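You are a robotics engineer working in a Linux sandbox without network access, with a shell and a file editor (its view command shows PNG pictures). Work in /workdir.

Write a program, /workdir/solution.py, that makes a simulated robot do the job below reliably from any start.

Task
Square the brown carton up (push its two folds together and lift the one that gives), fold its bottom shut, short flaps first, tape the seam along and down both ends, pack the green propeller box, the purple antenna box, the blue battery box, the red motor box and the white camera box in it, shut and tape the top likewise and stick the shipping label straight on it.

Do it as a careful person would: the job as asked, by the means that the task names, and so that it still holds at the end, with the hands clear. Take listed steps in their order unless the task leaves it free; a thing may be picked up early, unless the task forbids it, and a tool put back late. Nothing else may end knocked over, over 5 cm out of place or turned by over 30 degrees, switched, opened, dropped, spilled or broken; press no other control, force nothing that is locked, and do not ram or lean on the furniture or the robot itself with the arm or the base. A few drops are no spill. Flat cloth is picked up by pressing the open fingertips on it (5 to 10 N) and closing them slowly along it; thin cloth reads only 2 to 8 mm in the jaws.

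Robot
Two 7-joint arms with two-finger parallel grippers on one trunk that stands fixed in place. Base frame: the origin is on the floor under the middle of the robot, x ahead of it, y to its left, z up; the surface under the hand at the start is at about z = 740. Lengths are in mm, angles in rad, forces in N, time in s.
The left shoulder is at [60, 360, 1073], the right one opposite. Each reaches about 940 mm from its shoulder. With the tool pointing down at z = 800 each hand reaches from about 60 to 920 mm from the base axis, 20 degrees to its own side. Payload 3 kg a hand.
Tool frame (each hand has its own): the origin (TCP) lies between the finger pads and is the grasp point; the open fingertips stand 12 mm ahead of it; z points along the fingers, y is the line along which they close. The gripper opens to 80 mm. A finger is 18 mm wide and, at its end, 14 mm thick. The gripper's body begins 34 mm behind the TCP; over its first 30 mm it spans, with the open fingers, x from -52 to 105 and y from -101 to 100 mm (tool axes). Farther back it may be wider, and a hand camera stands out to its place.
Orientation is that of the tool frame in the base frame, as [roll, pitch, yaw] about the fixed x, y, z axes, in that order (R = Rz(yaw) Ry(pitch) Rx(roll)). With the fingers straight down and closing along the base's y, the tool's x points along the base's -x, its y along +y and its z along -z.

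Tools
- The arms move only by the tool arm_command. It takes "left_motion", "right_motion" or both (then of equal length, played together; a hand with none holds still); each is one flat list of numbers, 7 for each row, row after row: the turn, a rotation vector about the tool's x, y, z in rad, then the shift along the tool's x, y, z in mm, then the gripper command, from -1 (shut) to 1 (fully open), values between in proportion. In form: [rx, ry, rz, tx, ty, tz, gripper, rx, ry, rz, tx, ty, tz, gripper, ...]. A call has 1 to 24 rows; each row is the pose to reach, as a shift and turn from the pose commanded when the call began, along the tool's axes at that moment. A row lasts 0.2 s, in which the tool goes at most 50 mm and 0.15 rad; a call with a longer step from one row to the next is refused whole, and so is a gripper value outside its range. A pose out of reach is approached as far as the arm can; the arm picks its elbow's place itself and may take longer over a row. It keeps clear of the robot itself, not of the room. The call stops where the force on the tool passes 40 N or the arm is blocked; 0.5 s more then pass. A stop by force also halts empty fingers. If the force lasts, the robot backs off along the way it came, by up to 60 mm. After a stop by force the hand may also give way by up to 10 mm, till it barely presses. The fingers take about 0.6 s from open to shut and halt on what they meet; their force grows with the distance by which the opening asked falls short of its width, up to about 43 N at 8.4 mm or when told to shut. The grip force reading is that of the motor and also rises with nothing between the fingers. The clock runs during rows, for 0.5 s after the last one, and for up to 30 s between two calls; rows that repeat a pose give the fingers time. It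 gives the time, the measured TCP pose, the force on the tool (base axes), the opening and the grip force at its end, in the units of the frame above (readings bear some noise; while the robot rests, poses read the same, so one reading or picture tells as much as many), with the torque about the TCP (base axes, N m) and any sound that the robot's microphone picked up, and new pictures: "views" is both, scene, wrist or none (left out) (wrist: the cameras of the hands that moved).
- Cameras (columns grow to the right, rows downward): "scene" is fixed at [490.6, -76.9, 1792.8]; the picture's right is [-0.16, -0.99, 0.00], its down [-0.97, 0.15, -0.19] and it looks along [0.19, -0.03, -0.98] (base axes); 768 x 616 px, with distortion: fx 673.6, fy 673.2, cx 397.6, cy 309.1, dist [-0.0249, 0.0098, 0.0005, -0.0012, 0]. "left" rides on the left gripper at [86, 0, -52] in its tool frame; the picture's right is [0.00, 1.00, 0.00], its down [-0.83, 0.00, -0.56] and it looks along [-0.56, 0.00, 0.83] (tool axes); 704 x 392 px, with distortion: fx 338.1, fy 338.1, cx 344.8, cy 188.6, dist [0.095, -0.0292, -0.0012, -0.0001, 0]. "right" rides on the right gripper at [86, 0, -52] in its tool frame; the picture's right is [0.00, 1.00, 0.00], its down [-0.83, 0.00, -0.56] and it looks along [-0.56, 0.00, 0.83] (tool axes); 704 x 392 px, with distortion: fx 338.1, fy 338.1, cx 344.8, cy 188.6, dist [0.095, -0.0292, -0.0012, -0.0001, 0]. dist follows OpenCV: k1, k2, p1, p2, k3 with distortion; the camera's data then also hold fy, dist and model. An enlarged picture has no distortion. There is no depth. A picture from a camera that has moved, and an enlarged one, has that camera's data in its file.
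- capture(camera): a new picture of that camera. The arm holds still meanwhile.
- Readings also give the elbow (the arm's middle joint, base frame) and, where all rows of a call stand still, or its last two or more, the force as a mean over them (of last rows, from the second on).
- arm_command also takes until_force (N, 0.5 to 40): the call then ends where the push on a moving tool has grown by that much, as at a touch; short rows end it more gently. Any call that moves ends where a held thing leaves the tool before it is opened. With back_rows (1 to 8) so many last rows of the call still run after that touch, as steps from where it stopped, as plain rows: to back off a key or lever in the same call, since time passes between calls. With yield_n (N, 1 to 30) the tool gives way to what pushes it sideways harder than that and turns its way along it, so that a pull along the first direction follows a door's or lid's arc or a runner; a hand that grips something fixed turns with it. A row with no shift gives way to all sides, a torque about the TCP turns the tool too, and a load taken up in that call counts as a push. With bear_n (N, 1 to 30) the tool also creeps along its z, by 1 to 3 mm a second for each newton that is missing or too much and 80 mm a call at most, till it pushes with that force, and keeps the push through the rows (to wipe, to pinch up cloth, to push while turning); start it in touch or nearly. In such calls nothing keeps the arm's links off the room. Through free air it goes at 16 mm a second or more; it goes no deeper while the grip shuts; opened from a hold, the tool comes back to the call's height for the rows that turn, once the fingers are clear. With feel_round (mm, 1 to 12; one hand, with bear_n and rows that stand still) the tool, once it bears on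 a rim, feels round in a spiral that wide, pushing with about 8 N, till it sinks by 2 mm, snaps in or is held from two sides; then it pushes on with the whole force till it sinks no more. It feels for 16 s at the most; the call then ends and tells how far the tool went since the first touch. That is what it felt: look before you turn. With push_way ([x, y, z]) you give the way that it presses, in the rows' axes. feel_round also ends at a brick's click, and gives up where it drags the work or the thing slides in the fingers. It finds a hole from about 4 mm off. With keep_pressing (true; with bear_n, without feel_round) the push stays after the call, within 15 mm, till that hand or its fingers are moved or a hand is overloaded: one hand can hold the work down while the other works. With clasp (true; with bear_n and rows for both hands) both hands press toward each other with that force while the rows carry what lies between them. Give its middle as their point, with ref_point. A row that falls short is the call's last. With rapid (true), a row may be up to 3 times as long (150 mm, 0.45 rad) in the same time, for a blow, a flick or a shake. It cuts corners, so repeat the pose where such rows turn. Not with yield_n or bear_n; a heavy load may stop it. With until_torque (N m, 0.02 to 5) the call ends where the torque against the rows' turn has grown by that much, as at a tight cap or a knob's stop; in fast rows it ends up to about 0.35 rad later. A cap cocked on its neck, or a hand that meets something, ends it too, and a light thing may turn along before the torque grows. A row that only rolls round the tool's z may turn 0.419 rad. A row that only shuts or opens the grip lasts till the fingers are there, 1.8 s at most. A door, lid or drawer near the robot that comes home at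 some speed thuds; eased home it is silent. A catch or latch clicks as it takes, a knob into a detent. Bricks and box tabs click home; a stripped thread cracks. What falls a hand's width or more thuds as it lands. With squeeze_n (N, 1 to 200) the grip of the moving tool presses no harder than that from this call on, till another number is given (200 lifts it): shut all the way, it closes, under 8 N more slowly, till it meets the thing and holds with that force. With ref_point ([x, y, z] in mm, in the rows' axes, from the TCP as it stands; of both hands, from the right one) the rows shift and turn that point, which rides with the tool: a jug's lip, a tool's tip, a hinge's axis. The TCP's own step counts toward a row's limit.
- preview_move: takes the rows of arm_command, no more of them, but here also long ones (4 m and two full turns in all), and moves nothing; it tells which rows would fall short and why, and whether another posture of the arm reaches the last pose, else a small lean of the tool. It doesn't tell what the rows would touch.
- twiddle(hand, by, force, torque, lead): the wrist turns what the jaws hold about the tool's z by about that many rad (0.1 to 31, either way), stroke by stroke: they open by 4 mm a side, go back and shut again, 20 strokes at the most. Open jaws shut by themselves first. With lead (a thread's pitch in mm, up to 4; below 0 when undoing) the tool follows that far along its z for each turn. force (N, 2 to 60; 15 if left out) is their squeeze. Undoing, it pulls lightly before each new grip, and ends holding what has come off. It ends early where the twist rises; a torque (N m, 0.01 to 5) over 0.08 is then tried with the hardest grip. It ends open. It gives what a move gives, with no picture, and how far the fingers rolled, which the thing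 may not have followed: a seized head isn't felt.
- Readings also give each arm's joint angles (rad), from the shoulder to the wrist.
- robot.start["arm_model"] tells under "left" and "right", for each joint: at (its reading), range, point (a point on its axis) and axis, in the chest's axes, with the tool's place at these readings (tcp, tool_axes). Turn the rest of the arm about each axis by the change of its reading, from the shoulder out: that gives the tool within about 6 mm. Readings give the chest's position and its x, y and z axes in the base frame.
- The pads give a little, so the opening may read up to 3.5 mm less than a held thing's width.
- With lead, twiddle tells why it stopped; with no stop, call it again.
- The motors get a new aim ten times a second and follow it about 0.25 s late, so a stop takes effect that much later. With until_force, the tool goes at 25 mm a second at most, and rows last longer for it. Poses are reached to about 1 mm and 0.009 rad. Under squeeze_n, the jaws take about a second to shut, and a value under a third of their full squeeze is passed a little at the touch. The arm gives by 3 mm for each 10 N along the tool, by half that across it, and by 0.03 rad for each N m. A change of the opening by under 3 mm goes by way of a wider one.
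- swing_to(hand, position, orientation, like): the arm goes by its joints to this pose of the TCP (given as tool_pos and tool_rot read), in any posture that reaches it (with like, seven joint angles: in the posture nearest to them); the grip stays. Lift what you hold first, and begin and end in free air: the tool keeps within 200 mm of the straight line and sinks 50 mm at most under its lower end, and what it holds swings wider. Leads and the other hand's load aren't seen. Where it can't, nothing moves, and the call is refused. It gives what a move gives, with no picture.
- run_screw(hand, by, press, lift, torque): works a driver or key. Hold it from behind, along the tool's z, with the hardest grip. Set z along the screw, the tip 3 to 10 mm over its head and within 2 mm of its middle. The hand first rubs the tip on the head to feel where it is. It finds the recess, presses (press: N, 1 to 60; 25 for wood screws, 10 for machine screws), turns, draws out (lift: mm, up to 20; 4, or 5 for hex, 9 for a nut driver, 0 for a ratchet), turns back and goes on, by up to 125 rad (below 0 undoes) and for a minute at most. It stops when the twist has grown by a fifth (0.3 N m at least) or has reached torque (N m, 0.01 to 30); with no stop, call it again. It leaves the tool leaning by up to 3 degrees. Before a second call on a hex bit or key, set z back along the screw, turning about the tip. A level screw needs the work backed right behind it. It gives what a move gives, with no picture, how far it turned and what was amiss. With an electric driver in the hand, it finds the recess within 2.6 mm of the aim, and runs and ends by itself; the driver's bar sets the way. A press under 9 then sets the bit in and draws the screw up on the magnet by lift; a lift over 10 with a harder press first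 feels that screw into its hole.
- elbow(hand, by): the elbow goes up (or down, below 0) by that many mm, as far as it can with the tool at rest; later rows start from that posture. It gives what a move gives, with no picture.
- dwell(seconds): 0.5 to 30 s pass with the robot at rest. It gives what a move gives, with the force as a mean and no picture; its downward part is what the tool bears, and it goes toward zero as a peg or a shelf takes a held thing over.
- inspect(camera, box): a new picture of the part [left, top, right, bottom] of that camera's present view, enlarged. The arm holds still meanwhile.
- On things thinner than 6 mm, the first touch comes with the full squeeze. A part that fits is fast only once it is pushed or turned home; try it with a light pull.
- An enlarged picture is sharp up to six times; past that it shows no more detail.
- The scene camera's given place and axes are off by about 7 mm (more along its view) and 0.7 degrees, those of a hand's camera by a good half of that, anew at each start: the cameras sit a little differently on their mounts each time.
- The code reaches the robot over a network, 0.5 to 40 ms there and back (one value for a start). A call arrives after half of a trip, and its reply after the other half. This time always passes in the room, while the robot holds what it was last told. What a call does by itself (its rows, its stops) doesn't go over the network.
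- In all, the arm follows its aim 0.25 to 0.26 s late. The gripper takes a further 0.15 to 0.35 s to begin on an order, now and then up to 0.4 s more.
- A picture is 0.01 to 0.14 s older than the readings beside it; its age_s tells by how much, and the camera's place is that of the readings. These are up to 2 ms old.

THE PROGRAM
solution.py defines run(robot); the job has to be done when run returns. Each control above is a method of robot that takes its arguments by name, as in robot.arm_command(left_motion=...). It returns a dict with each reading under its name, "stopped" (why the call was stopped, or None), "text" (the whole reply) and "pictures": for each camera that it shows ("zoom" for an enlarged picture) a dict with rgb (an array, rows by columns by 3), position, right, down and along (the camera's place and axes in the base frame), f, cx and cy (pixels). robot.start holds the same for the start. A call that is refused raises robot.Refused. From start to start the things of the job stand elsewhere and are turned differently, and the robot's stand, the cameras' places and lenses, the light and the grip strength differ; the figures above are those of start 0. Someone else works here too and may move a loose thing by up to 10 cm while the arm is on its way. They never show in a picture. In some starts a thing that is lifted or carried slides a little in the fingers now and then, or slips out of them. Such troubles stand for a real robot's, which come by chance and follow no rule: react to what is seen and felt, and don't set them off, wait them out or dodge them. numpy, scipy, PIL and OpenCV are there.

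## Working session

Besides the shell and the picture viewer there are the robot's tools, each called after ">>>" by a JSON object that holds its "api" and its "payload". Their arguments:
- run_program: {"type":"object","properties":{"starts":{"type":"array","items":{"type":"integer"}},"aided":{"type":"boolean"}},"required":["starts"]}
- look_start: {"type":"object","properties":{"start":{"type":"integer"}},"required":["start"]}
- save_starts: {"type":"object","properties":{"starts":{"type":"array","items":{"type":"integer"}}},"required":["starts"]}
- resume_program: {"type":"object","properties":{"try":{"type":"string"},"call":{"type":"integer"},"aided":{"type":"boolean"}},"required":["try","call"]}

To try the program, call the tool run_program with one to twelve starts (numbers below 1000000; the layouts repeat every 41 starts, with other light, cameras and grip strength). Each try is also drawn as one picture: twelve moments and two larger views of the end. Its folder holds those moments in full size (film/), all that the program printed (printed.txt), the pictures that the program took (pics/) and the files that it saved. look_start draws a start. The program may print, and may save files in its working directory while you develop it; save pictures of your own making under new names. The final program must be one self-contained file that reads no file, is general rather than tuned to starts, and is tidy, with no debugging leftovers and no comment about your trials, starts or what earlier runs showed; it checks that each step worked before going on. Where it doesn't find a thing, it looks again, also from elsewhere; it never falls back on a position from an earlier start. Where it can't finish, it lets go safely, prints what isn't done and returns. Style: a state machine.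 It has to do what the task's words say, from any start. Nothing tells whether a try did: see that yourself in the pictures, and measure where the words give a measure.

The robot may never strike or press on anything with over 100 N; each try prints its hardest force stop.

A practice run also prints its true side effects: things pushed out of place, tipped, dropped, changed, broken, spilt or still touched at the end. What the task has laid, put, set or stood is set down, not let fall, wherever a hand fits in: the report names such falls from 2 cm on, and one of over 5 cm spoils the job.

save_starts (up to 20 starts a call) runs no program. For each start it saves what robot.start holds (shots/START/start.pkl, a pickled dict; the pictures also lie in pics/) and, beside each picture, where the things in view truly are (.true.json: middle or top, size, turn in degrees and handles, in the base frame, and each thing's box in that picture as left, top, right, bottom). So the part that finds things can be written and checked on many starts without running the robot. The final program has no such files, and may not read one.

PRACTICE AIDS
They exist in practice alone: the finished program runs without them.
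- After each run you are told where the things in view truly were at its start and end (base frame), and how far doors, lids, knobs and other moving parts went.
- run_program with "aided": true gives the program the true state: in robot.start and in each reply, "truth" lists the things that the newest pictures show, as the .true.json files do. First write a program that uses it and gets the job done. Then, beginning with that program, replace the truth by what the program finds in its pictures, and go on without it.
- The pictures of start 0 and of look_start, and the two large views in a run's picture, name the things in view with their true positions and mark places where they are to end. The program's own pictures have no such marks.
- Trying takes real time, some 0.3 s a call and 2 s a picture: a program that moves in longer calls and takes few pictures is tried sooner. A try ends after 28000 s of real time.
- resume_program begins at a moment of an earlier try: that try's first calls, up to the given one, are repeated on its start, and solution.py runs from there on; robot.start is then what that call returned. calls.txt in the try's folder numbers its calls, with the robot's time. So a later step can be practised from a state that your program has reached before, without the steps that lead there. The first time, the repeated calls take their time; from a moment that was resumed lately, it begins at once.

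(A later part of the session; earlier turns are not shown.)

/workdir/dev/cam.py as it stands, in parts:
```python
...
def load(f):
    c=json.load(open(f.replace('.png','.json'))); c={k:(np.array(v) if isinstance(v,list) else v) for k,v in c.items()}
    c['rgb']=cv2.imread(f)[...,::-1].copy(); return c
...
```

```bash
cd /workdir && sed -n 320,362p src/70_job*; sed -n 465,775p src/70_job*
```

```text
    # ------------------------------------------------------------ states

    def survey(self):
        """Calibrate the hands' cameras, find everything and choose where to work."""
        eyes, table = self.eyes, self.table
        mounted = {hand: eyes.mount(hand) for hand in HANDS}
        views = {hand: [] for hand in HANDS}
        for poses in SURVEY:
            self.arms.travel(poses)
            for hand in HANDS:
                mounted[hand] = mounted[hand] or eyes.mount(hand)
                views[hand].append(eyes.look(hand))
        for hand in HANDS:
            eyes.learn_wood(hand, views[hand])
        flat = find_large(flat_shape(), [views['left'][1], *views['right']], Place(620, -220, 0), 250,
                          np.arange(-180, 180, 6)).place
        self.carton = Carton('flat', flat)
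        from_sides = self.locate_carton()
        flat = self.carton.place
        from_front = self.pictures_from(**{
            hand: drawn_in(hand, gaze(flat(z=TABLE) + 135 * SIDE[hand] * Y, downward(), 400)) for hand in HANDS})
        for hand, *pair in zip(HANDS, from_sides, from_front):
            views[hand] += pair
            eyes.trim(hand, views[hand], flat_shape(), flat)
        self.locate_carton(from_sides + from_front)
        overview = views['left'][:2] + views['right'][:2]
        table.edge = find_table_edge(overview)
        table.places['board'] = find_large(table.shape('board'), [*overview[1:], *from_front], Place(880, -250, 0), 200,
                                           np.arange(-35, 36, 4)).place
        table.places['shirts'] = find_large(table.shape('shirts'), views['left'][:1], Place(700, 350, 0), 200,
                                            [0]).place
        for name in ('gun', 'feeder', *BOXES):
            if not self.recognise(name, overview):
                self.rest('left' if name == 'gun' else 'right')
                self.find(name, 'right' if name == 'gun' else 'left')
        table.gun_home = table.places['gun']
        table.choose_spot()
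        table.choose_gun_stand()
        self.squaring_place = table.choose_squaring_place()
        return 'clear'

    def clear(self):
        if self.carton.place.near(self.table.spot, 15, 6):
            return 'fold_longs'
        self.shift(self.table.spot)
        return 'turn'

    def fold_longs(self):
        """Bend the long flaps flat; the left hand then holds both down while the right one leaves."""
        arms = self.arms
        if not self.table.gun_lies_at(self.table.gun_stand):
            return 'fetch_gun'
        if self.tried('fold_longs') > 1 or self.todo[0].startswith('tape'):
            self.locate_carton(others=[self.carton._replace(flaps=AJAR)])
        attitude, place, flaps, _ = self.carton
        if not place.near(self.table.spot, 20, 8) and self.carton.can_be_clasped():
            return 'turn'
        paths = {hand: [pose.within(place) for pose in closing_path(hand, attitude, angle)]
                 for hand, angle in zip(HANDS, flaps[:1:-1])}

        def close(*hands):
            self.travel(**{hand: paths[hand][0] for hand in hands})
            arms.move({hand: paths[hand][1:2] for hand in hands})
            arms.move({hand: paths[hand][2:3] for hand in hands}, step=15)
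            if arms.move({hand: paths[hand][3:] for hand in hands}, step=15, loaded=True, until_force=22):
                raise Trouble('the long flaps do not go down')

        if attitude == 'upright' and min(flaps[2:]) < -25:
            hold = [pose.within(place) for pose in holding_path()]
            self.travel(left=hold[0], right=paths['right'][0])
            arms.go('left', hold[1])
            arms.go('left', *hold[2:], step=8)
            close('right')
            arms.go('left', hold[0].shifted(place.axes @ [0, 100, 30]), loaded=True)
            close('left')
        else:
            close(*HANDS)
        arms.go('left', *(long_flap_pose('left', attitude, *stage).within(place)
                          for stage in ((70, 45), (45, 45), (20, 45), (0, 45, 15), (0, 130, 60))), loaded=True)
        self.carton = self.carton._replace(flaps=(90, 90, 90, 50))
        place = self.glance(self.pictures_from(left=self.watch_pose('left', True)))
        self.travel(left=catching_pose(attitude, 0, 110, 70).within(place))
        arms.go('left', catching_pose(attitude, 0, 10, 50).within(place))
        arms.go('left', catching_pose(attitude, 0, 10).within(place))
        arms.go('left', *(catching_pose(attitude, angle).within(place) for angle in range(0, 91, 10)),
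                step=8, loaded=True)
        arms.go('right', *(long_flap_pose('right', attitude, *stage).within(place)
                           for stage in ((70, 45), (45, 45), (20, 45), (0, 45, 15), (0, 130, 90))), loaded=True)
        arms.go('left', straddle_pose(attitude).within(place), step=3, turn=3, loaded=True)
        if not 4 < arms.force('left')[2] < 30:
            raise Trouble('the left hand does not hold the flaps down')
        self.carton = self.carton._replace(flaps=SHUT)
        self.finished(f'shut the {FACE[attitude]}')
        return 'take_gun'

    def take_gun(self):
        """Pick the tape gun up and carry it low to the carton."""
        table = self.table
        room = table.room_between_arms(self.carton.place, table.places['gun'])
        if table.lies['gun'] != READY or room < ARM_ROOM - 15:
            raise Trouble('the gun cannot be taken as it lies')
        grasp = self.reach_for('gun', 'right', gun_grasp().within(table.places['gun']), np.array([0, -60, 120]))
        if grasp is None:
            return 'take_gun'
        way = table.choose_gun_way(grasp, self.carton)
        self.pick_up('right', grasp, 22, 200)
        self.arms.go('right', *way, step=30, loaded=True)
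        return 'tape'

    def tape(self):
        """Roll the tape up the far end, along the seam and down the near end, and cut it."""
        arms, (attitude, place, _, _) = self.arms, self.carton
        lengthwise = place.axes[:, 0]

        def roller(x, up, lean, y=0.0):
            return gun_pose(x, top_of(attitude) + up, lean, y).within(place)

        def roll(stages, way, force, give, depth):
            """Go through some stages, as deep along a way as gives a force or as the grip bears. Gives that depth."""
            for stage in stages:
                opening = arms.opening('right')
                for _ in range(8):
                    arms.go('right', *[roller(*stage).shifted(way * depth)] * 3, step=8, turn=3.5, loaded=True)
                    push = (weight - arms.force('right')) @ way
                    if arms.opening('right') > 27:
                        raise Trouble('the gun is caught')
                    if arms.opening('right') > opening + .55:
                        break
                    depth += np.clip((force - push) * give, -2.5, 2.5)
                    if push > min(force - 1, 4.6):
                        break
                else:
                    raise Trouble('the roller does not meet the carton')
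            return depth

        arms.go('right', *(pose.within(place) for pose in gun_approach(attitude)), step=30)
        arms.go('right', *[roller(FAR_WALL + 10, -FAR_DROP, FAR_LEAN)] * 4)
        weight = arms.force('right')
        slip = 3 - roll([(FAR_WALL, -FAR_DROP, FAR_LEAN)], -lengthwise, 3.3, 1, 1)
        roll([(FAR_WALL, up, FAR_LEAN) for up in (-FAR_DROP, -30, -11)], -lengthwise, 6, 1.2, 5.5 - slip)
        arms.go('right', *(roller(x + slip, up, lean) for x, up, lean in (
            (FAR_WALL - 3, 0, FAR_LEAN), (FAR_WALL, 12, FAR_LEAN), (112, 24, -7), (99, 24, 0))), step=6, loaded=True)
        if not arms.touch('right', roller(99 + slip, 0, 0), 5):
            raise Trouble('the roller does not meet the carton')
        top = (roller(0, ROLLER_RADIUS, 0).point - arms.pose('right').point)[2] + 1
        before_left_hand = place.local(arms.pose('left').point)[0] + 100
        top = roll([(x, ROLLER_RADIUS, 0) for x in np.linspace(99 + slip, before_left_hand, 4)], -Z, 9, .4, top)

        held = arms.pose('left').opened(None)
        arms.go('left', held.shifted(30 * Z), held.shifted(place.axes @ [-20, 120, 60]),
                *(steady_pose(attitude, *stage).within(place) for stage in ((50, 60), (20,))))
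        arms.go('left', steady_pose(attitude, 10).within(place))
        arms.go('left', steady_pose(attitude, -9).within(place), step=5, loaded=True)

        for x, lean, force in ((-25, -14, 8), (-50, -28, 7), (-76, -40, 6), (-102, -50, 6)):
            top = roll([(x + slip, ROLLER_RADIUS, lean)], -Z, force, .5, top)
        arms.go('right', *(roller(x + slip, ROLLER_RADIUS - top - down, lean) for x, down, lean in (
            (-108, 0, -50), (-117, -1, -52), (-131, 0, -60), (-131, 19, NEAR_LEAN))), step=5, loaded=True)
        wall = slip - 1
        for hop in ((-11,), (-11, -29), (-29, -NEAR_DROP)):     # pushed down this wall, the roller would wedge
            arms.go('right', *(roller(wall - 7 - FAR_WALL, up, NEAR_LEAN) for up in hop), step=6, loaded=True)
            wall = roll([(-FAR_WALL, hop[-1], NEAR_LEAN)], lengthwise, 5.6, .6, wall)
        for depth in (-4, 6):
            arms.go('right', roller(wall + depth - FAR_WALL, -NEAR_DROP, CUTTING_LEAN),
                    turn=3, loaded=True, until_force=8)
            if 'snap' in arms.reply['text']:
                break
        arms.go('right', roller(-FAR_WALL - 30, -NEAR_DROP, CUTTING_LEAN), step=6, loaded=True)
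        return 'put_gun'

    def put_gun(self):
        """Lay the tape gun back, and take the left hand off the carton."""
        table, (attitude, place, _, _) = self.table, self.carton
        self.taped = True
        grasp = self.loads['right'] = self.loads['right'].carried(table.places['gun'], self.gun_goal())
        table.places['gun'] = self.gun_goal()
        aside = gun_pose(-FAR_WALL - 25, top_of(attitude) - NEAR_DROP, -20, -135).within(place)
        self.arms.go('right', aside, *table.choose_gun_way(grasp, self.carton)[::-1], step=30)
        self.set_down('right', from_afar=False)
        self.arms.go('left', *(steady_pose(attitude, *stage).within(place) for stage in ((20,), (100, 100))),
                     loaded=True)
        return 'check_tape'

    def fetch_gun(self):
        """See where the gun lies, and bring it to where it belongs."""
        table = self.table
        if self.taped and self.tried('fetch_gun') >= PATIENCE['fetch_gun']:
            print('The gun is not back in its place.')
            return 'check_tape'
        views = self.locate_carton(others=[] if self.taped else [self.carton._replace(flaps=AJAR)])
        self.rest('left')
        self.recognise('gun', views)
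        seen = self.look_for('gun', 'right')
        if seen and table.gun_lies_at(self.gun_goal()):
            return 'check_tape' if self.taped else 'fold_longs'
        move = seen and table.gun_move(self.gun_goal(), self.carton.blocks())
        if move:
            self.make(move)
            return 'fetch_gun'
        if self.carton.can_be_clasped() and self.tried('give_way') < 2:
            return 'give_way'
        raise Trouble('found no way to get at the gun' if seen else 'the gun is not to be seen')

    def give_way(self):
        """Take the carton away from the fallen gun."""
        self.shift(self.table.choose_refuge(self.carton))
        return 'fetch_gun'

    def check_tape(self):
        """See that the strip covers the seam and goes down both ends; if not, another one is laid."""
        attitude, place = self.carton[:2]
        top = top_of(attitude)
        views = self.pictures_from(**{
            hand: gaze(place(70 * SIDE[hand], 0, top - 20), downward(place.yaw - 90 * SIDE[hand] - 45, -25), 290)
            for hand in HANDS})
        self.locate_carton(views)
        spots = [(x, 0, X) for x in range(10, 91, 20)] + [(HALF_LONG + CARD / 2, down, Z) for down in (13, 30, 50)]
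        whole = all(tape_contrast(view, self.carton.place, [x * SIDE[hand], 0, top - down], way) > .03
                    for hand, view in zip(HANDS, views) for x, down, way in spots)
        self.taped = False
        if not whole and self.tried('put_gun') < 3:
            return 'fold_longs'
        if not whole:
            print(f'The tape on the {FACE[attitude]} may have a gap.')
        self.finished(f'tape the {FACE[attitude]}')
        return 'flip' if attitude == 'inverted' else 'peel'

    def flip(self):
        """Turn the carton over, its taped bottom down."""
        self.carry(flip_pose, HALF_SHORT + CARD / 2, (self.carton.place, MIDDLE['inverted'] - FLIP_OFFSET, -180),
                   (self.table.spot, MIDDLE['upright'] + FLIP_OFFSET, 0), TABLE + 185)
        self.carton = Carton('upright', self.table.spot)
        return 'assess'

    def spread(self):
        """Bend the long top flaps outward, to make room for the hand."""
        place = self.carton.place
        self.travel(**{hand: spreading_path(hand)[0].within(place) for hand in HANDS})
        self.arms.both(lambda hand: spreading_path(hand)[1:2], place)
        self.arms.both(lambda hand: spreading_path(hand)[2:3], place)
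        self.arms.both(lambda hand: spreading_path(hand)[3:], place, step=15, loaded=True)
        self.carton = self.carton._replace(flaps=SPREAD)
        self.locate_carton()
        return 'pack' if max(self.carton.flaps[2:]) < -55 or self.tried('spread') > 2 else 'spread'

    def pack(self):
        """See what is in the carton, and put the next box in."""
        arms, table = self.arms, self.table
        above = gaze(self.carton.place(z=TABLE + 20), downward(self.carton.place.yaw, 22), 330)
        views = self.pictures_from(left=above, right=self.watch_pose('right', True))
        self.locate_carton(views)
        self.carton = self.carton._replace(flaps=SPREAD)
        for name in table.loose_boxes():
            area = area_inside(views[0], name, self.carton.place)
            if area - self.look_alike.setdefault(name, area) < .35 * np.prod(BOXES[name][:2]):
                break
            self.finished(f'pack the {name} box')
            del table.places[name]
        else:
            return 'fold_shorts'
        grasp = table.packing_grasp(name, table.places[name], self.carton.place)
        if not grasp:
            self.make(table.rearrangement([name], functools.partial(table.packing_grasp, carton=self.carton.place),
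                                          self.carton.blocks()))
            return 'pack'
        pose = self.reach_for(name, 'left', grasp, -70 * grasp.axes[:, 2])
        if pose is None:
            return 'pack'
        width = pose.opening - 24
        self.pick_up('left', pose, width, 25)
        arms.go('left', pose.shifted(60 * Z).opened(None), step=20, loaded=True)
        _, x, y = PACKING[name]
        inside = Pose(np.array([x, y, TABLE + 72]), downward(0 if x > 0 else -180))
        self.travel(left=inside.within(self.carton.place).raised(TABLE + 250))
        inside = inside.within(self.glance([self.eyes.look(hand) for hand in HANDS]))
        arms.go('left', inside.shifted(110 * Z))
        arms.go('left', inside, until_force=4, step=5)
        if arms.pose('left').point[2] > inside.point[2] + 16:
            raise Trouble(f'the {name} box does not go down into the carton')
        if arms.opening('left') > width / 2:
            self.look_alike[name] = 0
        del self.loads['left']
        arms.grip('left', width + 5)
        arms.go('left', inside.shifted(170 * Z), step=25, loaded=True)
        return 'pack'

    def peel(self):
        """Pinch the label's free end and draw it off the feeder."""
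        arms = self.arms
        self.rest('right')
        pose = label_pinch_pose().within(self.table.places['feeder'])
        pose = self.reach_for('feeder', 'left', pose, 50 * Z - 50 * pose.axes[:, 2])
        if pose is None:
            return 'peel'
        feeder = self.table.places['feeder']
        arms.go('left', pose.back(45))
        arms.go('left', pose.back(30))
        if arms.go('left', pose.shifted(2 * Z), step=5, loaded=True, until_force=8):
            raise Trouble('something is in the way of the fingers')
        arms.go('left', *(pose.shifted(up * Z).opened(opening) for up, opening in PINCH), squeeze_n=200, loaded=True)
        arms.go('left', *(pose.shifted(feeder.axes @ [x, 0, up]).opened(0)
                          for x, up in ((5, 35), (-5, 70), (-20, 120))), step=6, loaded=True)
        left_behind = feeder.all(circle(20, 0, LABEL_HEIGHT, 20))
        if self.eyes.look('left').colour_at('white', left_behind).mean() > .5:
            raise Trouble('the label is still on the feeder')
        return 'stick'

    def stick(self):
        """Lay the label on, far end first; the right hand holds it there while the left one lets go."""
        arms = self.arms
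        self.travel(left=label_laying_pose(0, 150).within(self.carton.place), right=self.watch_pose('right', True))
        place = self.glance([self.eyes.look(hand) for hand in HANDS])
        arms.go('left', label_laying_pose(0, 95).within(place))
        arms.go('left', *(label_laying_pose(*stage).within(place)
                          for stage in ((0, 69), (-10, 58), (-19, 44), (-26, 30), (-30, 21), (-32, 15))), step=5)
        press = fingertip([42, 18, top_of('upright')], sideways('right', 51), 4, -9).within(place)
        arms.go('right', press.shifted(place.axes @ [0, -80, 60]), press.shifted(15 * Z))
        arms.go('right', press.shifted(8 * Z))
        arms.go('right', press.shifted(-4 * Z), step=3, loaded=True)
        arms.go('left', *[label_laying_pose(-32, 17, 10).within(place)] * 4,
                label_laying_pose(-65, 20).within(place), step=3, loaded=True)
        leaving = label_laying_pose(-80, 65).within(place)
        arms.go('left', leaving, leaving.shifted([40, 200, 105]), loaded=True)
        arms.go('right', press.shifted(15 * Z), press.shifted(place.axes @ [0, -150, 100]), loaded=True)
        return 'rub'

    def rub(self):
        """Press the label on all along, and see that it lies straight."""
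        top = top_of('upright')
        views = self.locate_carton()
        place = self.carton.place
        label = find_large(label_shape(top), views, place.moved(0, 38), 40, np.arange(-20, 21, 4))
        if label.colour < .3:
            self.arms.grip('left', 0)
            return 'stick'
        dabs = [fingertip([x, 0, top], DOWN, 20).within(label.place) for x in (38, 19, 0, -19, -38)]
        self.travel(left=dabs[0].shifted(40 * Z), right=self.watch_pose('right', True))
        for dab in dabs:
            self.arms.go('left', dab.shifted(10 * Z))
            self.arms.go('left', *[dab.shifted(-4 * Z)] * 3, dab.shifted(10 * Z), step=4, loaded=True)
        views = self.locate_carton()
        label = find_near(label_shape(top), views, label.place)
        if sure(label) and abs(wrap(label.place.yaw - self.carton.place.yaw, 180)) < 6:
            self.finished('stick the label')
        return None


def run(robot):
    Job(robot).run()
```

```bash
cd /workdir && sed -n 385,402p runs/089_start316/calls.txt | cut -c1-260; cat runs/089_start316/printed.txt | tail -30; ls runs/089_start316 runs/091_start316; cat runs/091_start316/printed.txt | head -40; cat dev/build.py; cat dev/tails.py | head -30
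```

```text
385 715.2 s arm_command
386 717.7 s arm_command
387 718.6 s arm_command
388 721.7 s arm_command
389 723.6 s arm_command
390 725.5 s arm_command
391 726.6 s arm_command
392 731.1 s arm_command
393 731.1 s capture
394 736.8 s arm_command
395 737.7 s arm_command
396 738.8 s arm_command
397 740.7 s arm_command
398 744.1 s arm_command
399 745.8 s arm_command
400 750.4 s swing_to
401 752.1 s arm_command
402 755.6 s arm_command
clear: stopped in row 4 (left hand): the held thing left the tool; the commanded pose is now the measured one
pack: stopped in row 3 (left hand): the held thing left the tool; the commanded pose is now the measured one
take_gun: stopped in row 3 (right hand): the arm was blocked (upper arm on the other arm); the commanded pose is now the measured one
The job is done.
runs/089_start316:
calls.txt
film
film.png
pics
printed.txt
solution.py

runs/091_start316:
calls.txt
film
film.png
pics
printed.txt
solution.py
left [483.2, -186.8, 859.8] [-1.616, -0.84, 2.431, 1.623, 0.492, 0.869, 1.19] [127.9, 84.6, 1237.0]
right [876.3, -513.0, 809.1] [0.115, 1.206, -0.515, 1.04, 0.754, 0.71, -0.492] [384.0, -362.8, 1119.6]
["right joints allow a turn about the tool's z of: [0.0, -3.665]", 'the right upper arm leant on something, up to 46 N', 'hardest press of base, trunk or arm so far: 45 N', 'stops so far: 1', 'stopped in row 3 (right hand): the arm was blocked (upper arm on the other arm); the commanded pose is now the measured one']
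"""build.py [final] [stop=state:n] [max=n] [resume=runs/xxx:call]"""
import sys,glob,json
o=dict(a.split('=') if '=' in a else (a,1) for a in sys.argv[1:])
s=''.join(open(f).read()+('\n' if i else '\n') for i,f in enumerate(sorted(glob.glob('/workdir/src/[1-9]*.py'))))
import re
s=re.sub(r'\n{4,}','\n\n\n',s).rstrip('\n')+'\n'
if 'final' not in o:
    saved=[]; first=0
    if 'resume' in o:
        for one in o['resume'].split(','):
            d,c=one.split(':'); first=int(c)
            if not d.startswith('runs'): d='runs/'+d
            x=[x for x in map(json.loads,open(f'/workdir/{d}/states.jsonl')) if x[0]==first][0 if 'firststate' in o else -1]
            if 'state' in o: x[1]=o['state']
            x.append(float(re.findall(r'STATE \w+ call %d t (\d+)'%first,open(f'/workdir/{d}/log.txt').read())[0]))
            saved.append(x)
    if 'exp' in o: s+='\n'+open('/workdir/dev/'+o['exp']).read()
    st=o.get('stop','none:1').split(':')
    s+=f"\nSAVED={saved!r}\nFIRST_CALL={first}\nSTOP_AT=[{st[0]!r},{int(st[1]) if len(st)>1 else 1}]\nMAX_TROUBLE={int(o.get('max',99))}\n"+open('/workdir/dev/wrap.py').read()
open('/workdir/solution.py','w').write(s); compile(s,'solution.py','exec'); print(len(s.splitlines()),'lines')
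"""tails.py out runglob : rectified end walls after each strip"""
exec(open('/workdir/dev/tc.py').read().split('def tape_cases')[0])
tiles=[]
for lg in sorted(sum((glob.glob('/workdir/runs/%s*/log.txt'%g) for g in sys.argv[2:]),[])):
    run=lg.split('/')[-2]; L=open(lg).read().split('\n'); out=[]
    for i,l in enumerate(L):
        if 'tape_contrast' in l and 'tape_contrast' not in L[i-1]:
            fit=[x for x in L[:i] if x.startswith('   FIT')][-1]; caps=[int(x.split()[0]) for x in L[:i] if 'capture check_tape' in x and 'locate_carton' not in x][-2:]
            m=re.match(r'\s+FIT (\w+) \[(.*?)\]',fit); att={'inv':'inverted','upr':'upright'}[m[1]]; place=Place(*map(float,m[2].split(',')))
            ims=[]; ln=[]
            for h,c in zip(HANDS,caps):
                v,_=run_view(run,c); top=top_of(att)
                P=np.array([((HALF_LONG+CARD/2)*SIDE[h],y,top-d) for d in range(-10,120) for y in range(-50,50)],float)
                uv=v.project(place.all(P)).reshape(130,100,2).astype(np.float32)
                im=cv2.remap(v.rgb,uv[...,0],uv[...,1],cv2.INTER_LINEAR)[...,::-1].astype(float)
                im=np.clip(im*130/im[20:100,:,2].mean(),0,255).astype(np.uint8).copy()
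                for d in (0,20,40,60,80,100): im[10+d,:6]=255
                ims.append(im)
                t=v.tones_at(place.all(P))[:2].reshape(2,130,100)
                c=np.linalg.norm(t[:,:,40:60].mean(2)-(t[:,:,6:14].mean(2)+t[:,:,86:94].mean(2))/2,axis=0)
                ref=np.median(c[20:40]); k=next((k for k in range(25,130) if c[k]<.5*ref),130); ln.append(k-10)
            im=np.hstack(ims); cv2.putText(im,run[:3]+' '+run[9:]+' '+att[:3],(20,10),0,.38,(0,255,255),1); tiles.append(np.pad(im,((2,2),(3,3),(0,0))))
            out.append('%s %d/%d'%(att[:3],*ln))
    print(run,' | '.join(out))
n=7; tiles+= [tiles[0]*0]*(-len(tiles)%n)
cv2.imwrite(sys.argv[1],np.vstack([np.hstack(tiles[i:i+n]) for i in range(0,len(tiles),n)]))
```

```bash
cd /workdir && cat dev/wrap.py; grep -n "def gun_grasp" -A12 src/*.py; sed -n 85,102p src/40_paths.py; grep -n "take_gun" runs/087_start*/log.txt | head -12 | cut -c1-420
```

```text
# ======== development logging (not part of the final program)
import re as _re, json as _json, time as _time, hashlib as _hl, traceback as _tb, sys as _sys
from numpy import array, float32, float64
_LOG = open('log.txt', 'w')
def _log(*a): print(*a, file=_LOG, flush=True)
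def _r(v, n=1): return np.round(np.array(v, float), n).tolist()
class _Robot:
    def __init__(s, robot):
        s._r, s.start, s.Refused, s.n, s.t, s.truth = robot, robot.start, robot.Refused, FIRST_CALL, 0, {}
    def __getattr__(s, name):
        def call(**kw):
            r = getattr(s._r, name)(**kw); s.n += 1; s.t = r.get('time', s.t)
            f = _sys._getframe(1); st = []
            while f and f.f_code.co_name != 'run':
                st.append('%s:%d' % (f.f_code.co_name, f.f_lineno)); f = f.f_back
            st = [x for x in st[::-1] if not x.startswith(('move:', 'go:', '_', '<', 'wrapped'))]
            t = '%d t%.0f %s %s' % (s.n, s.t, name if name != 'arm_command' else '', '>'.join(st))
            if name == 'capture':
                tr = r.get('truth') or []
                s.truth.update({x['name'].replace('brown carton', 'c'): x for x in tr})
                open('truth.jsonl', 'a').write(_json.dumps([s.n, kw['camera'], tr, s.job_state()]) + '\n')
                t += ' ' + kw['camera']
            else:
                for h in HANDS:
                    if h + '_motion' in kw or kw.get('hand') == h:
                        t += ' | %s %s F%s o%.1f q%s' % (h[0].upper(), _r(r[h + '_tool_pos']), _r(r[h + '_contact_force']), r[h + '_opening'], _r(r[h + '_joint angles'], 2))
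                    elif np.linalg.norm(r[h + '_contact_force']) > 3.5: t += ' | (%s F%s)' % (h[0], _r(r[h + '_contact_force'], 0))
                odd = [l for l in r['text'].split('\n') if l.strip() and not _re.match(r'(time|left_|right_|chest|truth|stopped|\w+ joints allow|stops so far)', l)]
                if odd: t += ' TEXT ' + ' // '.join(odd).replace('out of reach, approached as far as the arm can', 'OOR')[:330]
                if r.get('stopped'): t += ' STOP ' + r['stopped'][:110]
                if r.get('sound'): t += ' SOUND ' + str(r['sound'])
            _log(t)
            return r
        return call
    def job_state(s):
        j = s.job
        return {'mounts': {h: [m.tolist() for m in v] for h, v in j.eyes.mounts.items()}, 'wood': {h: v.tolist() for h, v in j.eyes.wood.items()},
                'carton': j.carton and [j.carton.attitude, list(j.carton.place), list(j.carton.flaps), j.carton.skew], 'open': {h: j.arms.opening(h) for h in HANDS}}
def _true_carton(T):
    try:
        v = T['c']; out = 'true y%.0f t%s ' % (v['yaw'], v.get('tilt'))
        w = [np.array(T[k]['centre']) for k in ('c left wall', 'c right wall') if k in T]
        if len(w) == 2: out += 'mid%s ' % _r((w[0] + w[1])[:2] / 2)
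        return out + ' '.join('%s=%g' % (''.join(x[0] for x in n.split()[1:]), v['now']) for n, v in sorted(T.items()) if 'now' in v and abs(v['now']) > 3)
    except KeyError: return ''
def _wrap(cls, name, after):
    old = getattr(cls, name)
    def wrapped(self, *a, **k):
        t0 = _time.process_time(); r = old(self, *a, **k); after(self, a, r, _time.process_time() - t0); return r
    setattr(cls, name, wrapped)
def _fc(j, a, r, t):
    _log('     fit', r[0].attitude, _r(r[0].place), _r(r[0].flaps, 0), 'skew %.1f ev %.2f rad %d cpu %.1f' % (r[0].skew, r[1], a[2], t)); j._ev = max(getattr(j, '_ev', 0), r[1])
_wrap(Job, 'fit_carton', _fc)
def _lc(j, a, r, t):
    c = j.carton; _log('   FIT', c.attitude[:3], _r(c.place), *([] if c.attitude == 'flat' else [[int(x) for x in c.flaps], 'sk%.0f' % c.skew]), 'ev %.2f cpu %.0f' % (j._ev, t), _true_carton(j.robot.truth)); j._ev = 0
_wrap(Job, 'locate_carton', _lc)
def _rec(j, a, r, t):
    n = a[0]; tr = [v for k, v in j.robot.truth.items() if k.startswith({'gun': 'red tape', 'feeder': 'shipping', 'red': 'red motor'}.get(n, n))]
    p = j.table.places.get(n); e = [999]
    if r and tr: e = [*(p.xy - tr[0]['centre'][:2]), wrap(p.yaw - tr[0]['yaw'], 90)]
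    _log('     rec' if max(np.abs(e)) < 4 else '   REC', n, r, _r(p or []), *([j.table.lies[n].roll] if n == 'gun' else []), 'err', _r(e), 'cpu %.1f' % t, 'true', tr and (tr[0]['centre'], tr[0]['yaw'] + 90 * (n != 'gun'), tr[0].get('tilt')))
_wrap(Job, 'recognise', _rec)
_wrap(Table, 'rearrangement', lambda j, a, r, t: _log('   MOVE', r.name, r.hand, r.way, _r(r.start.point), _r(r.place), 'cpu %.1f' % t))
_wrap(Table, 'gun_move', lambda j, a, r, t: _log('   MOVE none', j.lies['gun'].roll, _r(j.places['gun'], 0)) if r is None else _log('   MOVE', r.name, j.lies['gun'].roll, _r(j.places['gun'], 0), r.hand, r.way, _r(r.start.point), _r(r.place), 'cpu %.1f' % t))
_wrap(Table, 'choose_squaring_place', lambda j, a, r, t: _log('   PLAN edge', j.edge, 'spot', _r(j.spot), 'sq', _r(r), 'home', _r(j.gun_home), 'stand', _r(j.gun_stand), {k: _r(j.places[k], 0) for k in ('board', 'shirts')}))
_wrap(Eyes, 'trim', lambda j, a, r, t: _log('     MOUNT', a[0], _r(np.degrees(Rotation.from_matrix(j.mounts[a[0]][0]).as_rotvec()), 2), _r(j.mounts[a[0]][1])))
_wrap(Eyes, 'mount', lambda j, a, r, t: _log('     MOUNT0' if r else '   MOUNT0', a[0], r, _r(np.degrees(Rotation.from_matrix(j.mounts[a[0]][0]).as_rotvec()), 2), _r(j.mounts[a[0]][1])))
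def _wrapf(name, fmt):
    old = globals()[name]
    def wrapped(*a, **k):
        r = old(*a, **k); s = fmt(a, r)
        if s: _log('    ' if name == 'sure' else '  ', name, s)
        return r
    globals()[name] = wrapped
_wrapf('sure', lambda a, r: a[0] and '%s e%.2f c%.2f s%.2f' % (_r(a[0].place), a[0].edges, a[0].colour, a[0].seen))
_wrapf('tape_contrast', lambda a, r: '%.2f' % r)
_wrapf('area_inside', lambda a, r: r and '%s %d' % (a[1], r))
def _snapshot(j):
    with np.printoptions(threshold=10 ** 9, precision=6, linewidth=10 ** 9):
        return repr({'job': {k: getattr(j, k) for k in ('carton', 'squaring_place', 'route', 'loads', 'clasping', 'todo', 'look_alike', 'taped')}, 'eyes': {'mounts': j.eyes.mounts, 'wood': j.eyes.wood},
                     'table': {k: getattr(j.table, k) for k in ('edge', 'lies', 'places', 'spot', 'gun_home', 'gun_stand')}, 'arms': {'aim': j.arms.aim}})
class _Stop(BaseException): pass
def _state(name):
    old = getattr(Job, name)
    def wrapped(j):
        if name == STOP_AT[0]:
            STOP_AT[1] -= 1
        open('states.jsonl', 'a').write(_json.dumps([j.robot.n, name, _snapshot(j)]) + '\n')
        if name == STOP_AT[0] and STOP_AT[1] <= 0: raise _Stop
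        _log('STATE', name, 'call', j.robot.n, 't %.0f' % j.robot.t)
        try: return old(j)
        except Exception as e:
            _log('TROUBLE', name, repr(e)); _TR.append(1)
            if len(_TR) > MAX_TROUBLE: print('dev stop:', name, e, 'call', j.robot.n); raise _Stop
            raise
    setattr(Job, name, wrapped)
_TR = []
for _n in [n for n in vars(Job)][list(vars(Job)).index('survey'):]:
    if callable(vars(Job)[_n]) and not _n.startswith('_'): _state(_n)
def run(robot):
    global SAVED, FIRST_CALL
    if SAVED:
        SAVED = min(SAVED, key=lambda x: abs(x[3] - robot.start['time'])); FIRST_CALL = SAVED[0]
        for h in HANDS: robot.start.setdefault('pictures', {})[h] = robot.capture(camera=h)['pictures'][h]
        FIRST_CALL += 2
    r = _Robot(robot); j = r.job = Job(r)
    if SAVED:
        d = eval(SAVED[2])
        for k, o in (('job', j), ('eyes', j.eyes), ('table', j.table), ('arms', j.arms)): vars(o).update(d[k])
        j.table.lies.update(d['table'].get('sizes', {})); j.table.gun_home = j.table.gun_home or j.table.places['gun']
        if j.table.gun_stand is None: j.table.choose_gun_stand()
    try: j.run(*SAVED[1:2])
    except _Stop: pass
    except Exception: _log(_tb.format_exc()); print(_tb.format_exc()[-600:])
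    print('end t %.0f calls %d' % (r.t, r.n))
src/40_paths.py:305:def gun_grasp(lie=READY, opening=60):
src/40_paths.py-306-    """The right hand at the handle of the gun that lies on a side; it keeps clear of a plate that is on top."""
src/40_paths.py-307-    origin, axes = gun_frame(lie)
src/40_paths.py-308-    grip = GUN_GRIP - (12 if lie.roll else 0) * X
src/40_paths.py-309-    return Pose(origin + axes @ grip, downward(0, -GUN_TILT - 1 - lie.slope), opening)
src/40_paths.py-310-
src/40_paths.py-311-
src/40_paths.py-312-def gun_holds(lie):
src/40_paths.py-313-    """Ways to hold the lying gun: those by which it can be lifted, and further ones by which it can be slid."""
src/40_paths.py-314-    origin, axes = gun_frame(lie)
src/40_paths.py-315-    hands = [downward(azimuth, pitch) for pitch in (0, -20, 20, -35, 35) for azimuth in (0, 180)]
src/40_paths.py-316-    by_handle = [Pose(origin + axes @ [x, GUN_GRIP[1], 0], hand, 59 if lie.roll % 180 else 48).raised(TABLE + 20)
src/40_paths.py-317-                 for hand in hands for x in (-85, -125)]
    """The joint angles (rad) that reach a pose with the elbow about on top, and how strained they are."""
    s, z = SIDE[hand], pose.axes[:, 2]
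    last = np.linspace(-3.35, 1.8, 52)
    out = -np.outer(np.cos(last), pose.axes[:, 0]) - s * np.outer(np.sin(last), pose.axes[:, 1])
    hinge = np.outer(np.cos(last), pose.axes[:, 1]) - s * np.outer(np.sin(last), pose.axes[:, 0])
    wrist = pose.back(207).point - 88 * out - SHOULDERS[hand]
    span, level = np.linalg.norm(wrist, axis=1), np.hypot(wrist[:, 0], wrist[:, 1])
    dip = np.arccos(np.minimum((span ** 2 + 47600) / (786 * span), 1)) + .21 - np.arcsin(wrist[:, 2] / span)
    ahead = wrist * [1, 1, 0] / level[:, None]
    forearm = ahead * np.cos(dip)[:, None] - np.outer(np.sin(dip), Z)
    over = ahead * np.sin(dip)[:, None] + np.outer(np.cos(dip), Z)
    roll = -s * np.arctan2((hinge * over).sum(1), ahead[:, 0] * hinge[:, 1] - ahead[:, 1] * hinge[:, 0])
    bend = np.arctan2((forearm * out).sum(1), forearm @ z)
    strain = np.abs((forearm * hinge).sum(1)) + np.maximum(np.abs(roll) - 2.3, 0) + np.maximum(-.15 - bend, 0)
    strain += np.maximum(260 - span, 0) / 100 + np.maximum(span - 712, 0) / 20
    k = np.argmin(strain + .08 * np.abs(roll))
    return np.array([-s * np.arctan2(wrist[k, 1], wrist[k, 0]), .1, 0, 2.1, roll[k], bend[k], last[k]]), strain[k]

runs/087_start251/log.txt:237:STATE take_gun call 149 t 254
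runs/087_start251/log.txt:238:150 t255  take_gun:2294>reach_for:1928>travel:1833>travel:1382>rise:1355 | (l F[-0.0, 1.0, 14.0]) | R [715.2, -180.7, 1107.9] F[1.2, -0.1, 0.2] o6.9 q[0.26, 0.84, -0.52, 0.99, 1.3, 2.1, 1.05]
runs/087_start251/log.txt:239:151 t259  take_gun:2294>reach_for:1928>travel:1833>travel:1387 | (l F[-1.0, 1.0, 16.0]) | R [673.6, -534.7, 892.4] F[0.8, -0.4, 0.9] o59.5 q[0.36, 0.52, -0.62, 2.06, 0.84, 0.43, -0.8]
runs/087_start251/log.txt:240:152 t261 elbow take_gun:2294>reach_for:1928>travel:1833>travel:1397 | (l F[-1.0, 2.0, 16.0]) | R [673.7, -534.9, 892.4] F[-0.1, -0.9, 0.0] o59.5 q[-0.12, 0.42, -0.14, 2.11, 0.35, 0.3, -0.47] TEXT right hand OOR: row 1
runs/087_start251/log.txt:241:153 t261 capture take_gun:2294>reach_for:1931>find:1922>look_for:1916>look:792>capture:785 right
runs/087_start251/log.txt:245:154 t266  take_gun:2298>pick_up:1958>close_in:1946 | (l F[0.0, 1.0, 16.0]) | R [670.8, -475.6, 801.6] F[0.0, 0.1, 0.4] o59.5 q[-0.12, 0.6, -0.02, 2.13, 0.41, 0.1, -0.48]
runs/087_start251/log.txt:246:155 t267  take_gun:2298>pick_up:1958>close_in:1946 | (l F[1.0, 1.0, 15.0]) | R [674.4, -475.8, 791.9] F[-0.2, 0.6, 0.0] o59.5 q[-0.13, 0.62, -0.01, 2.11, 0.41, 0.09, -0.49]
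runs/087_start251/log.txt:247:156 t268  take_gun:2298>pick_up:1958>close_in:1947 | (l F[0.0, 1.0, 15.0]) | R [683.0, -476.0, 769.8] F[-0.6, -0.1, 1.6] o59.5 q[-0.13, 0.7, -0.01, 2.05, 0.41, 0.08, -0.48]
runs/087_start251/log.txt:248:157 t270  take_gun:2298>pick_up:1959>take_hold:1952>grip:1344 | (l F[-0.0, 0.0, 15.0]) | R [683.4, -475.8, 769.5] F[1.4, 0.8, 2.1] o22.1 q[-0.12, 0.7, -0.02, 2.05, 0.41, 0.09, -0.48]
runs/087_start251/log.txt:249:158 t274  take_gun:2299 | (l F[0.0, -0.0, 15.0]) | R [652.4, -294.2, 896.0] F[0.2, 0.2, -3.5] o22.1 q[-0.51, 0.86, 0.36, 1.61, 0.9, 1.61, -0.33]
runs/087_start251/log.txt:551:STATE take_gun call 379 t 687
runs/087_start251/log.txt:552:380 t688  take_gun:2294>reach_for:1928>travel:1833>travel:1382>rise:1355 | (l F[0.0, -0.0, 10.0]) | R [724.3, -182.5, 1038.5] F[-0.5, 0.7, -0.9] o5.3 q[0.26, 0.93, -0.51, 1.01, 1.29, 2.04, 0.96]
```

```bash
cd /workdir && ls -d runs/*start29 runs/*start70 runs/*start111 runs/*start152 runs/*start275 runs/*start234 runs/*start193 2>/dev/null; cat dev/near.py; cat runs/091_start316/solution.py
```

```text
runs/080_start111
runs/082_start152
import re,glob,sys,numpy as np
for lg in sorted(sum((glob.glob('/workdir/runs/%s*/log.txt'%g) for g in sys.argv[1:]),[])):
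    run=lg.split('/')[-2]; T=open(lg).read()
    for k,part in enumerate(T.split('STATE tape')[1:]):
        L=[l for l in part.split('STATE')[0].split('\n') if '| R' in l]
        rows=[]
        for l in L:
            m=re.search(r'tape:(\d+)(>roll)?.*\| R \[(.*?)\] F\[(.*?)\] o([\d.]+)',l)
            if m: rows.append((int(m[1]),bool(m[2]),np.array(eval(m[3])),np.array(eval(m[4])),float(m[5]),l.count('rip')-l.count('grip'),'snap' in l))
        lines=sorted({r[0] for r in rows if r[1]})
        if len(lines)<5: continue
        w=rows[1][3]; i0=next(i for i,r in enumerate(rows) if r[0]>lines[-2])
        s=''; p0=rows[i0][2]
        for r in rows[i0+1:]:
            if r[1]: s+=' %.1f:%.1f%s'%(np.linalg.norm((r[2]-p0)[:2]),np.linalg.norm((r[3]-w)[:2]),'R'*r[5])
            elif r[0]<lines[-1]: s+=' |z%.0f%s'%(r[2][2],'R'*r[5])
            elif r[6] or r[5]: s+=' cut'+'R'*r[5]
        print(run[9:],k,sum(r[5] for r in rows[:i0+1]),s)
def run(robot):
    s=robot.start
    for h in ('left','right'): print(h,s[h+'_tool_pos'],s[h+'_joint angles'],s[h+'_elbow'])
    print([l for l in s['text'].split('\n') if not l.startswith(('left_','right_','chest','time'))])
    robot.capture(camera='scene')
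```

```bash
cd /workdir && cat > dev/elb.py <<'EOF'
import pickle,glob,re,sys,numpy as np
from scipy.spatial.transform import Rotation as R
S=pickle.load(open(sorted(glob.glob('/workdir/shots/*/start.pkl'))[0],'rb'))
M=S['arm_model']
def fk(h,q):
    m=M[h]; J=m['joints'] if 'joints' in m else None
    pts=[np.array(j['point'],float) for j in J]; ax=[np.array(j['axis'],float) for j in J]
    tcp=np.array(m['tcp'],float)
    for i,j in enumerate(J):
        r=R.from_rotvec(ax[i]/np.linalg.norm(ax[i])*(q[i]-j['at'])); o=pts[i].copy()
        for k in range(i+1,7): pts[k]=o+r.apply(pts[k]-o); ax[k]=r.apply(ax[k])
        tcp=o+r.apply(tcp-o)
    c=np.array(S['chest position'])
    return np.array(pts)+c,np.array(ax),tcp+c
if __name__=='__main__':
    print({k:(v if k!='joints' else v[:2]) for k,v in M['right'].items()})
    for h,q in (('left',[-1.616, -0.84, 2.431, 1.623, 0.492, 0.869, 1.19]),('right',[0.115, 1.206, -0.515, 1.04, 0.754, 0.71, -0.492])):
        p,a,t=fk(h,q); print(h,np.round(p),np.round(a,2),np.round(t),sep='\n')
EOF
python dev/elb.py; ls runs/091_start316/pics runs/090_start316/pics; grep -n "take_gun" runs/082_start152/log.txt | cut -c1-330
```

```text
{'at': [0.16808, -0.0178, 0.07295, 2.28307, 0.00157, 0.87633, 0.23946], 'range': [[-2.86234, 2.86234], [-1.72788, 1.72788], [-2.86234, 2.86234], [0.10472, 3.03687], [-2.86234, 2.86234], [-0.57596, 3.12414], [-3.64774, 2.07694]], 'point': [[60.0, -360.0, 0.0], [60.0, -360.0, 0.0], [54.4, -360.9, 315.9], [134.5, -341.3, 317.4], [472.4, -258.5, 135.1], [472.4, -258.5, 135.1], [557.9, -237.6, 28.1]], 'axis': [[0.0, 0.0, 1.0], [-0.1673, 0.9859, 0.0], [-0.0176, -0.003, 0.9998], [-0.2387, 0.9711, -0.0013], [0.7464, 0.1826, -0.64], [-0.2376, 0.9714, 0.0], [0.0001, 0.0, -1.0]], 'slides': [False, False, False, False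, False, False, False], 'tcp': [557.9, -237.6, -71.9], 'tool_axes': [[-1.0, -0.0004, -0.0001], [-0.0004, 1.0, 0.0], [0.0001, 0.0, -1.0]]}
runs/090_start316/pics:
444_right.json
444_right.png
445_scene.json
445_scene.png

runs/091_start316/pics:
447_scene.json
447_scene.png
211:STATE take_gun call 131 t 220
212:132 t221  take_gun:2240>reach_for:1883>travel:1799>travel:1361>rise:1334 | (l F[-1.0, 1.0, 14.0]) | R [712.8, -266.0, 1109.2] F[0.6, -0.9, -0.5] o5.6 q[0.1, 0.78, -0.42, 1.07, 1.19, 2.09, 0.99]
213:133 t226  take_gun:2240>reach_for:1883>travel:1799>travel:1366 | (l F[-1.0, -1.0, 12.0]) | R [888.8, -568.4, 888.2] F[0.9, -0.1, 0.8] o59.8 q[0.03, 1.24, -0.66, 0.8, 0.82, 0.97, -0.5]
214:134 t226 capture take_gun:2240>reach_for:1884>find:1877>look_for:1870>look:775>capture:768 right
218:135 t228  take_gun:2244>pick_up:1912>close_in:1899 | (l F[-0.0, -1.0, 14.0]) | R [875.2, -506.8, 802.2] F[-0.1, 0.8, -0.2] o59.8 q[0.18, 1.25, -0.64, 1.03, 0.91, 0.75, -0.53]
219:136 t228  take_gun:2244>pick_up:1912>close_in:1900 | (l F[-1.0, -1.0, 13.0]) | R [878.4, -505.4, 792.2] F[0.4, -0.6, -0.7] o59.8 q[0.17, 1.3, -0.64, 0.98, 0.89, 0.76, -0.5]
220:137 t230  take_gun:2244>pick_up:1912>close_in:1901 | (l F[-2.0, 0.0, 12.0]) | R [886.2, -503.7, 769.3] F[-1.8, 0.4, 2.8] o59.8 q[0.12, 1.39, -0.63, 0.83, 0.87, 0.79, -0.45]
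221:138 t232  take_gun:2244>pick_up:1913>take_hold:1906>grip:1323 | (l F[-1.0, -0.0, 13.0]) | R [886.1, -504.2, 769.1] F[1.9, -0.4, 3.4] o22.0 q[0.12, 1.39, -0.63, 0.84, 0.87, 0.78, -0.45]
222:139 t236  take_gun:2245 | (l F[-1.0, -1.0, 12.0]) | R [591.7, -399.2, 897.0] F[0.4, -0.2, -4.3] o22.0 q[-0.14, 0.76, -0.34, 1.73, 1.13, 1.95, -0.58]
639:STATE take_gun call 406 t 718
640:407 t719  take_gun:2240>reach_for:1883>travel:1799>travel:1361>rise:1334 | (l F[-0.0, -1.0, 10.0]) | R [725.0, -272.4, 1040.8] F[-0.1, -0.3, -0.5] o5.8 q[-0.29, 0.88, 0.28, 1.03, 0.74, 1.88, 1.03]
641:408 t724  take_gun:2240>reach_for:1883>travel:1799>travel:1366 | (l F[0.0, -1.0, 9.0]) | R [891.7, -567.2, 888.3] F[-1.0, 0.5, -0.2] o59.5 q[-0.27, 1.15, 0.04, 0.81, 0.06, 0.86, -0.29]
642:409 t724 capture take_gun:2240>reach_for:1884>find:1877>look_for:1870>look:775>capture:768 right
646:410 t725  take_gun:2244>pick_up:1912>close_in:1899 | (l F[-0.0, -1.0, 9.0]) | R [878.9, -512.4, 801.7] F[-1.1, -0.5, 0.9] o59.5 q[-0.22, 1.16, 0.04, 1.02, 0.06, 0.64, -0.26]
647:411 t726  take_gun:2244>pick_up:1912>close_in:1900 | (l F[0.0, -2.0, 9.0]) | R [881.7, -513.3, 793.4] F[0.0, -0.2, 1.4] o59.5 q[-0.22, 1.19, 0.04, 0.99, 0.06, 0.64, -0.26]
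648:412 t727  take_gun:2244>pick_up:1912>close_in:1901 | (l F[-1.0, -1.0, 9.0]) | R [888.9, -513.1, 770.2] F[-0.9, 0.4, 2.8] o59.5 q[-0.21, 1.31, 0.04, 0.84, 0.05, 0.68, -0.26]
649:413 t729  take_gun:2244>pick_up:1913>take_hold:1906>grip:1323 | (l F[-1.0, -2.0, 11.0]) | R [888.9, -513.3, 770.2] F[1.4, -0.4, 0.5] o22.0 q[-0.21, 1.31, 0.04, 0.83, 0.05, 0.69, -0.26]
650:414 t733  take_gun:2245 | (l F[-0.0, -2.0, 8.0]) | R [563.0, -403.7, 897.5] F[0.5, -0.6, -4.5] o22.0 q[-0.86, 0.74, 0.47, 1.85, 0.72, 1.64, -0.43]
869:STATE take_gun call 518 t 921
870:519 t922  take_gun:2240>reach_for:1883>travel:1799>travel:1361>rise:1334 | (l F[-1.0, -1.0, 13.0]) | R [723.5, -272.6, 1039.8] F[1.1, 0.5, -1.0] o7.0 q[-0.47, 0.96, 0.62, 1.04, 0.5, 1.81, 1.13]
871:520 t926  take_gun:2240>reach_for:1883>travel:1799>travel:1366 | (l F[-1.0, 0.0, 14.0]) | R [892.8, -566.1, 886.4] F[0.8, 0.0, -0.3] o59.9 q[-0.42, 1.18, 0.35, 0.8, -0.29, 0.87, -0.15]
872:521 t926 capture take_gun:2240>reach_for:1884>find:1877>look_for:1870>look:775>capture:768 right
876:522 t928  take_gun:2244>pick_up:1912>close_in:1899 | (l F[-1.0, -1.0, 12.0]) | R [877.1, -510.2, 805.1] F[-0.5, -0.1, -0.5] o59.9 q[-0.4, 1.18, 0.35, 1.04, -0.38, 0.65, -0.04]
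877:523 t929  take_gun:2244>pick_up:1912>close_in:1900 | (l F[-1.0, -1.0, 13.0]) | R [882.5, -509.1, 792.6] F[0.3, -0.2, -0.3] o59.9 q[-0.39, 1.24, 0.36, 0.96, -0.37, 0.68, -0.07]
878:524 t931  take_gun:2244>pick_up:1912>close_in:1901 | (l F[-2.0, 0.0, 13.0]) | R [890.7, -508.7, 769.6] F[0.6, 1.6, 1.7] o59.9 q[-0.35, 1.35, 0.35, 0.79, -0.36, 0.72, -0.1]
879:525 t932  take_gun:2244>pick_up:1913>take_hold:1906>grip:1323 | (l F[-2.0, -0.0, 13.0]) | R [890.3, -508.4, 769.6] F[-1.2, -0.4, 2.4] o22.0 q[-0.35, 1.35, 0.35, 0.8, -0.36, 0.72, -0.09]
880:526 t936  take_gun:2245 | (l F[-1.0, 0.0, 13.0]) | R [564.5, -403.0, 898.2] F[0.0, -0.3, -4.3] o22.0 q[-1.2, 0.95, 0.87, 1.87, 0.44, 1.48, -0.22]Traceback (most recent call last):
  File "/workdir/dev/elb.py", line 18, in <module>
    p,a,t=fk(h,q); print(h,np.round(p),np.round(a,2),np.round(t),sep='\n')
          ~~^^^^^
  File "/workdir/dev/elb.py", line 7, in fk
    pts=[np.array(j['point'],float) for j in J]; ax=[np.array(j['axis'],float) for j in J]
                                             ^
TypeError: 'NoneType' object is not iterable
```

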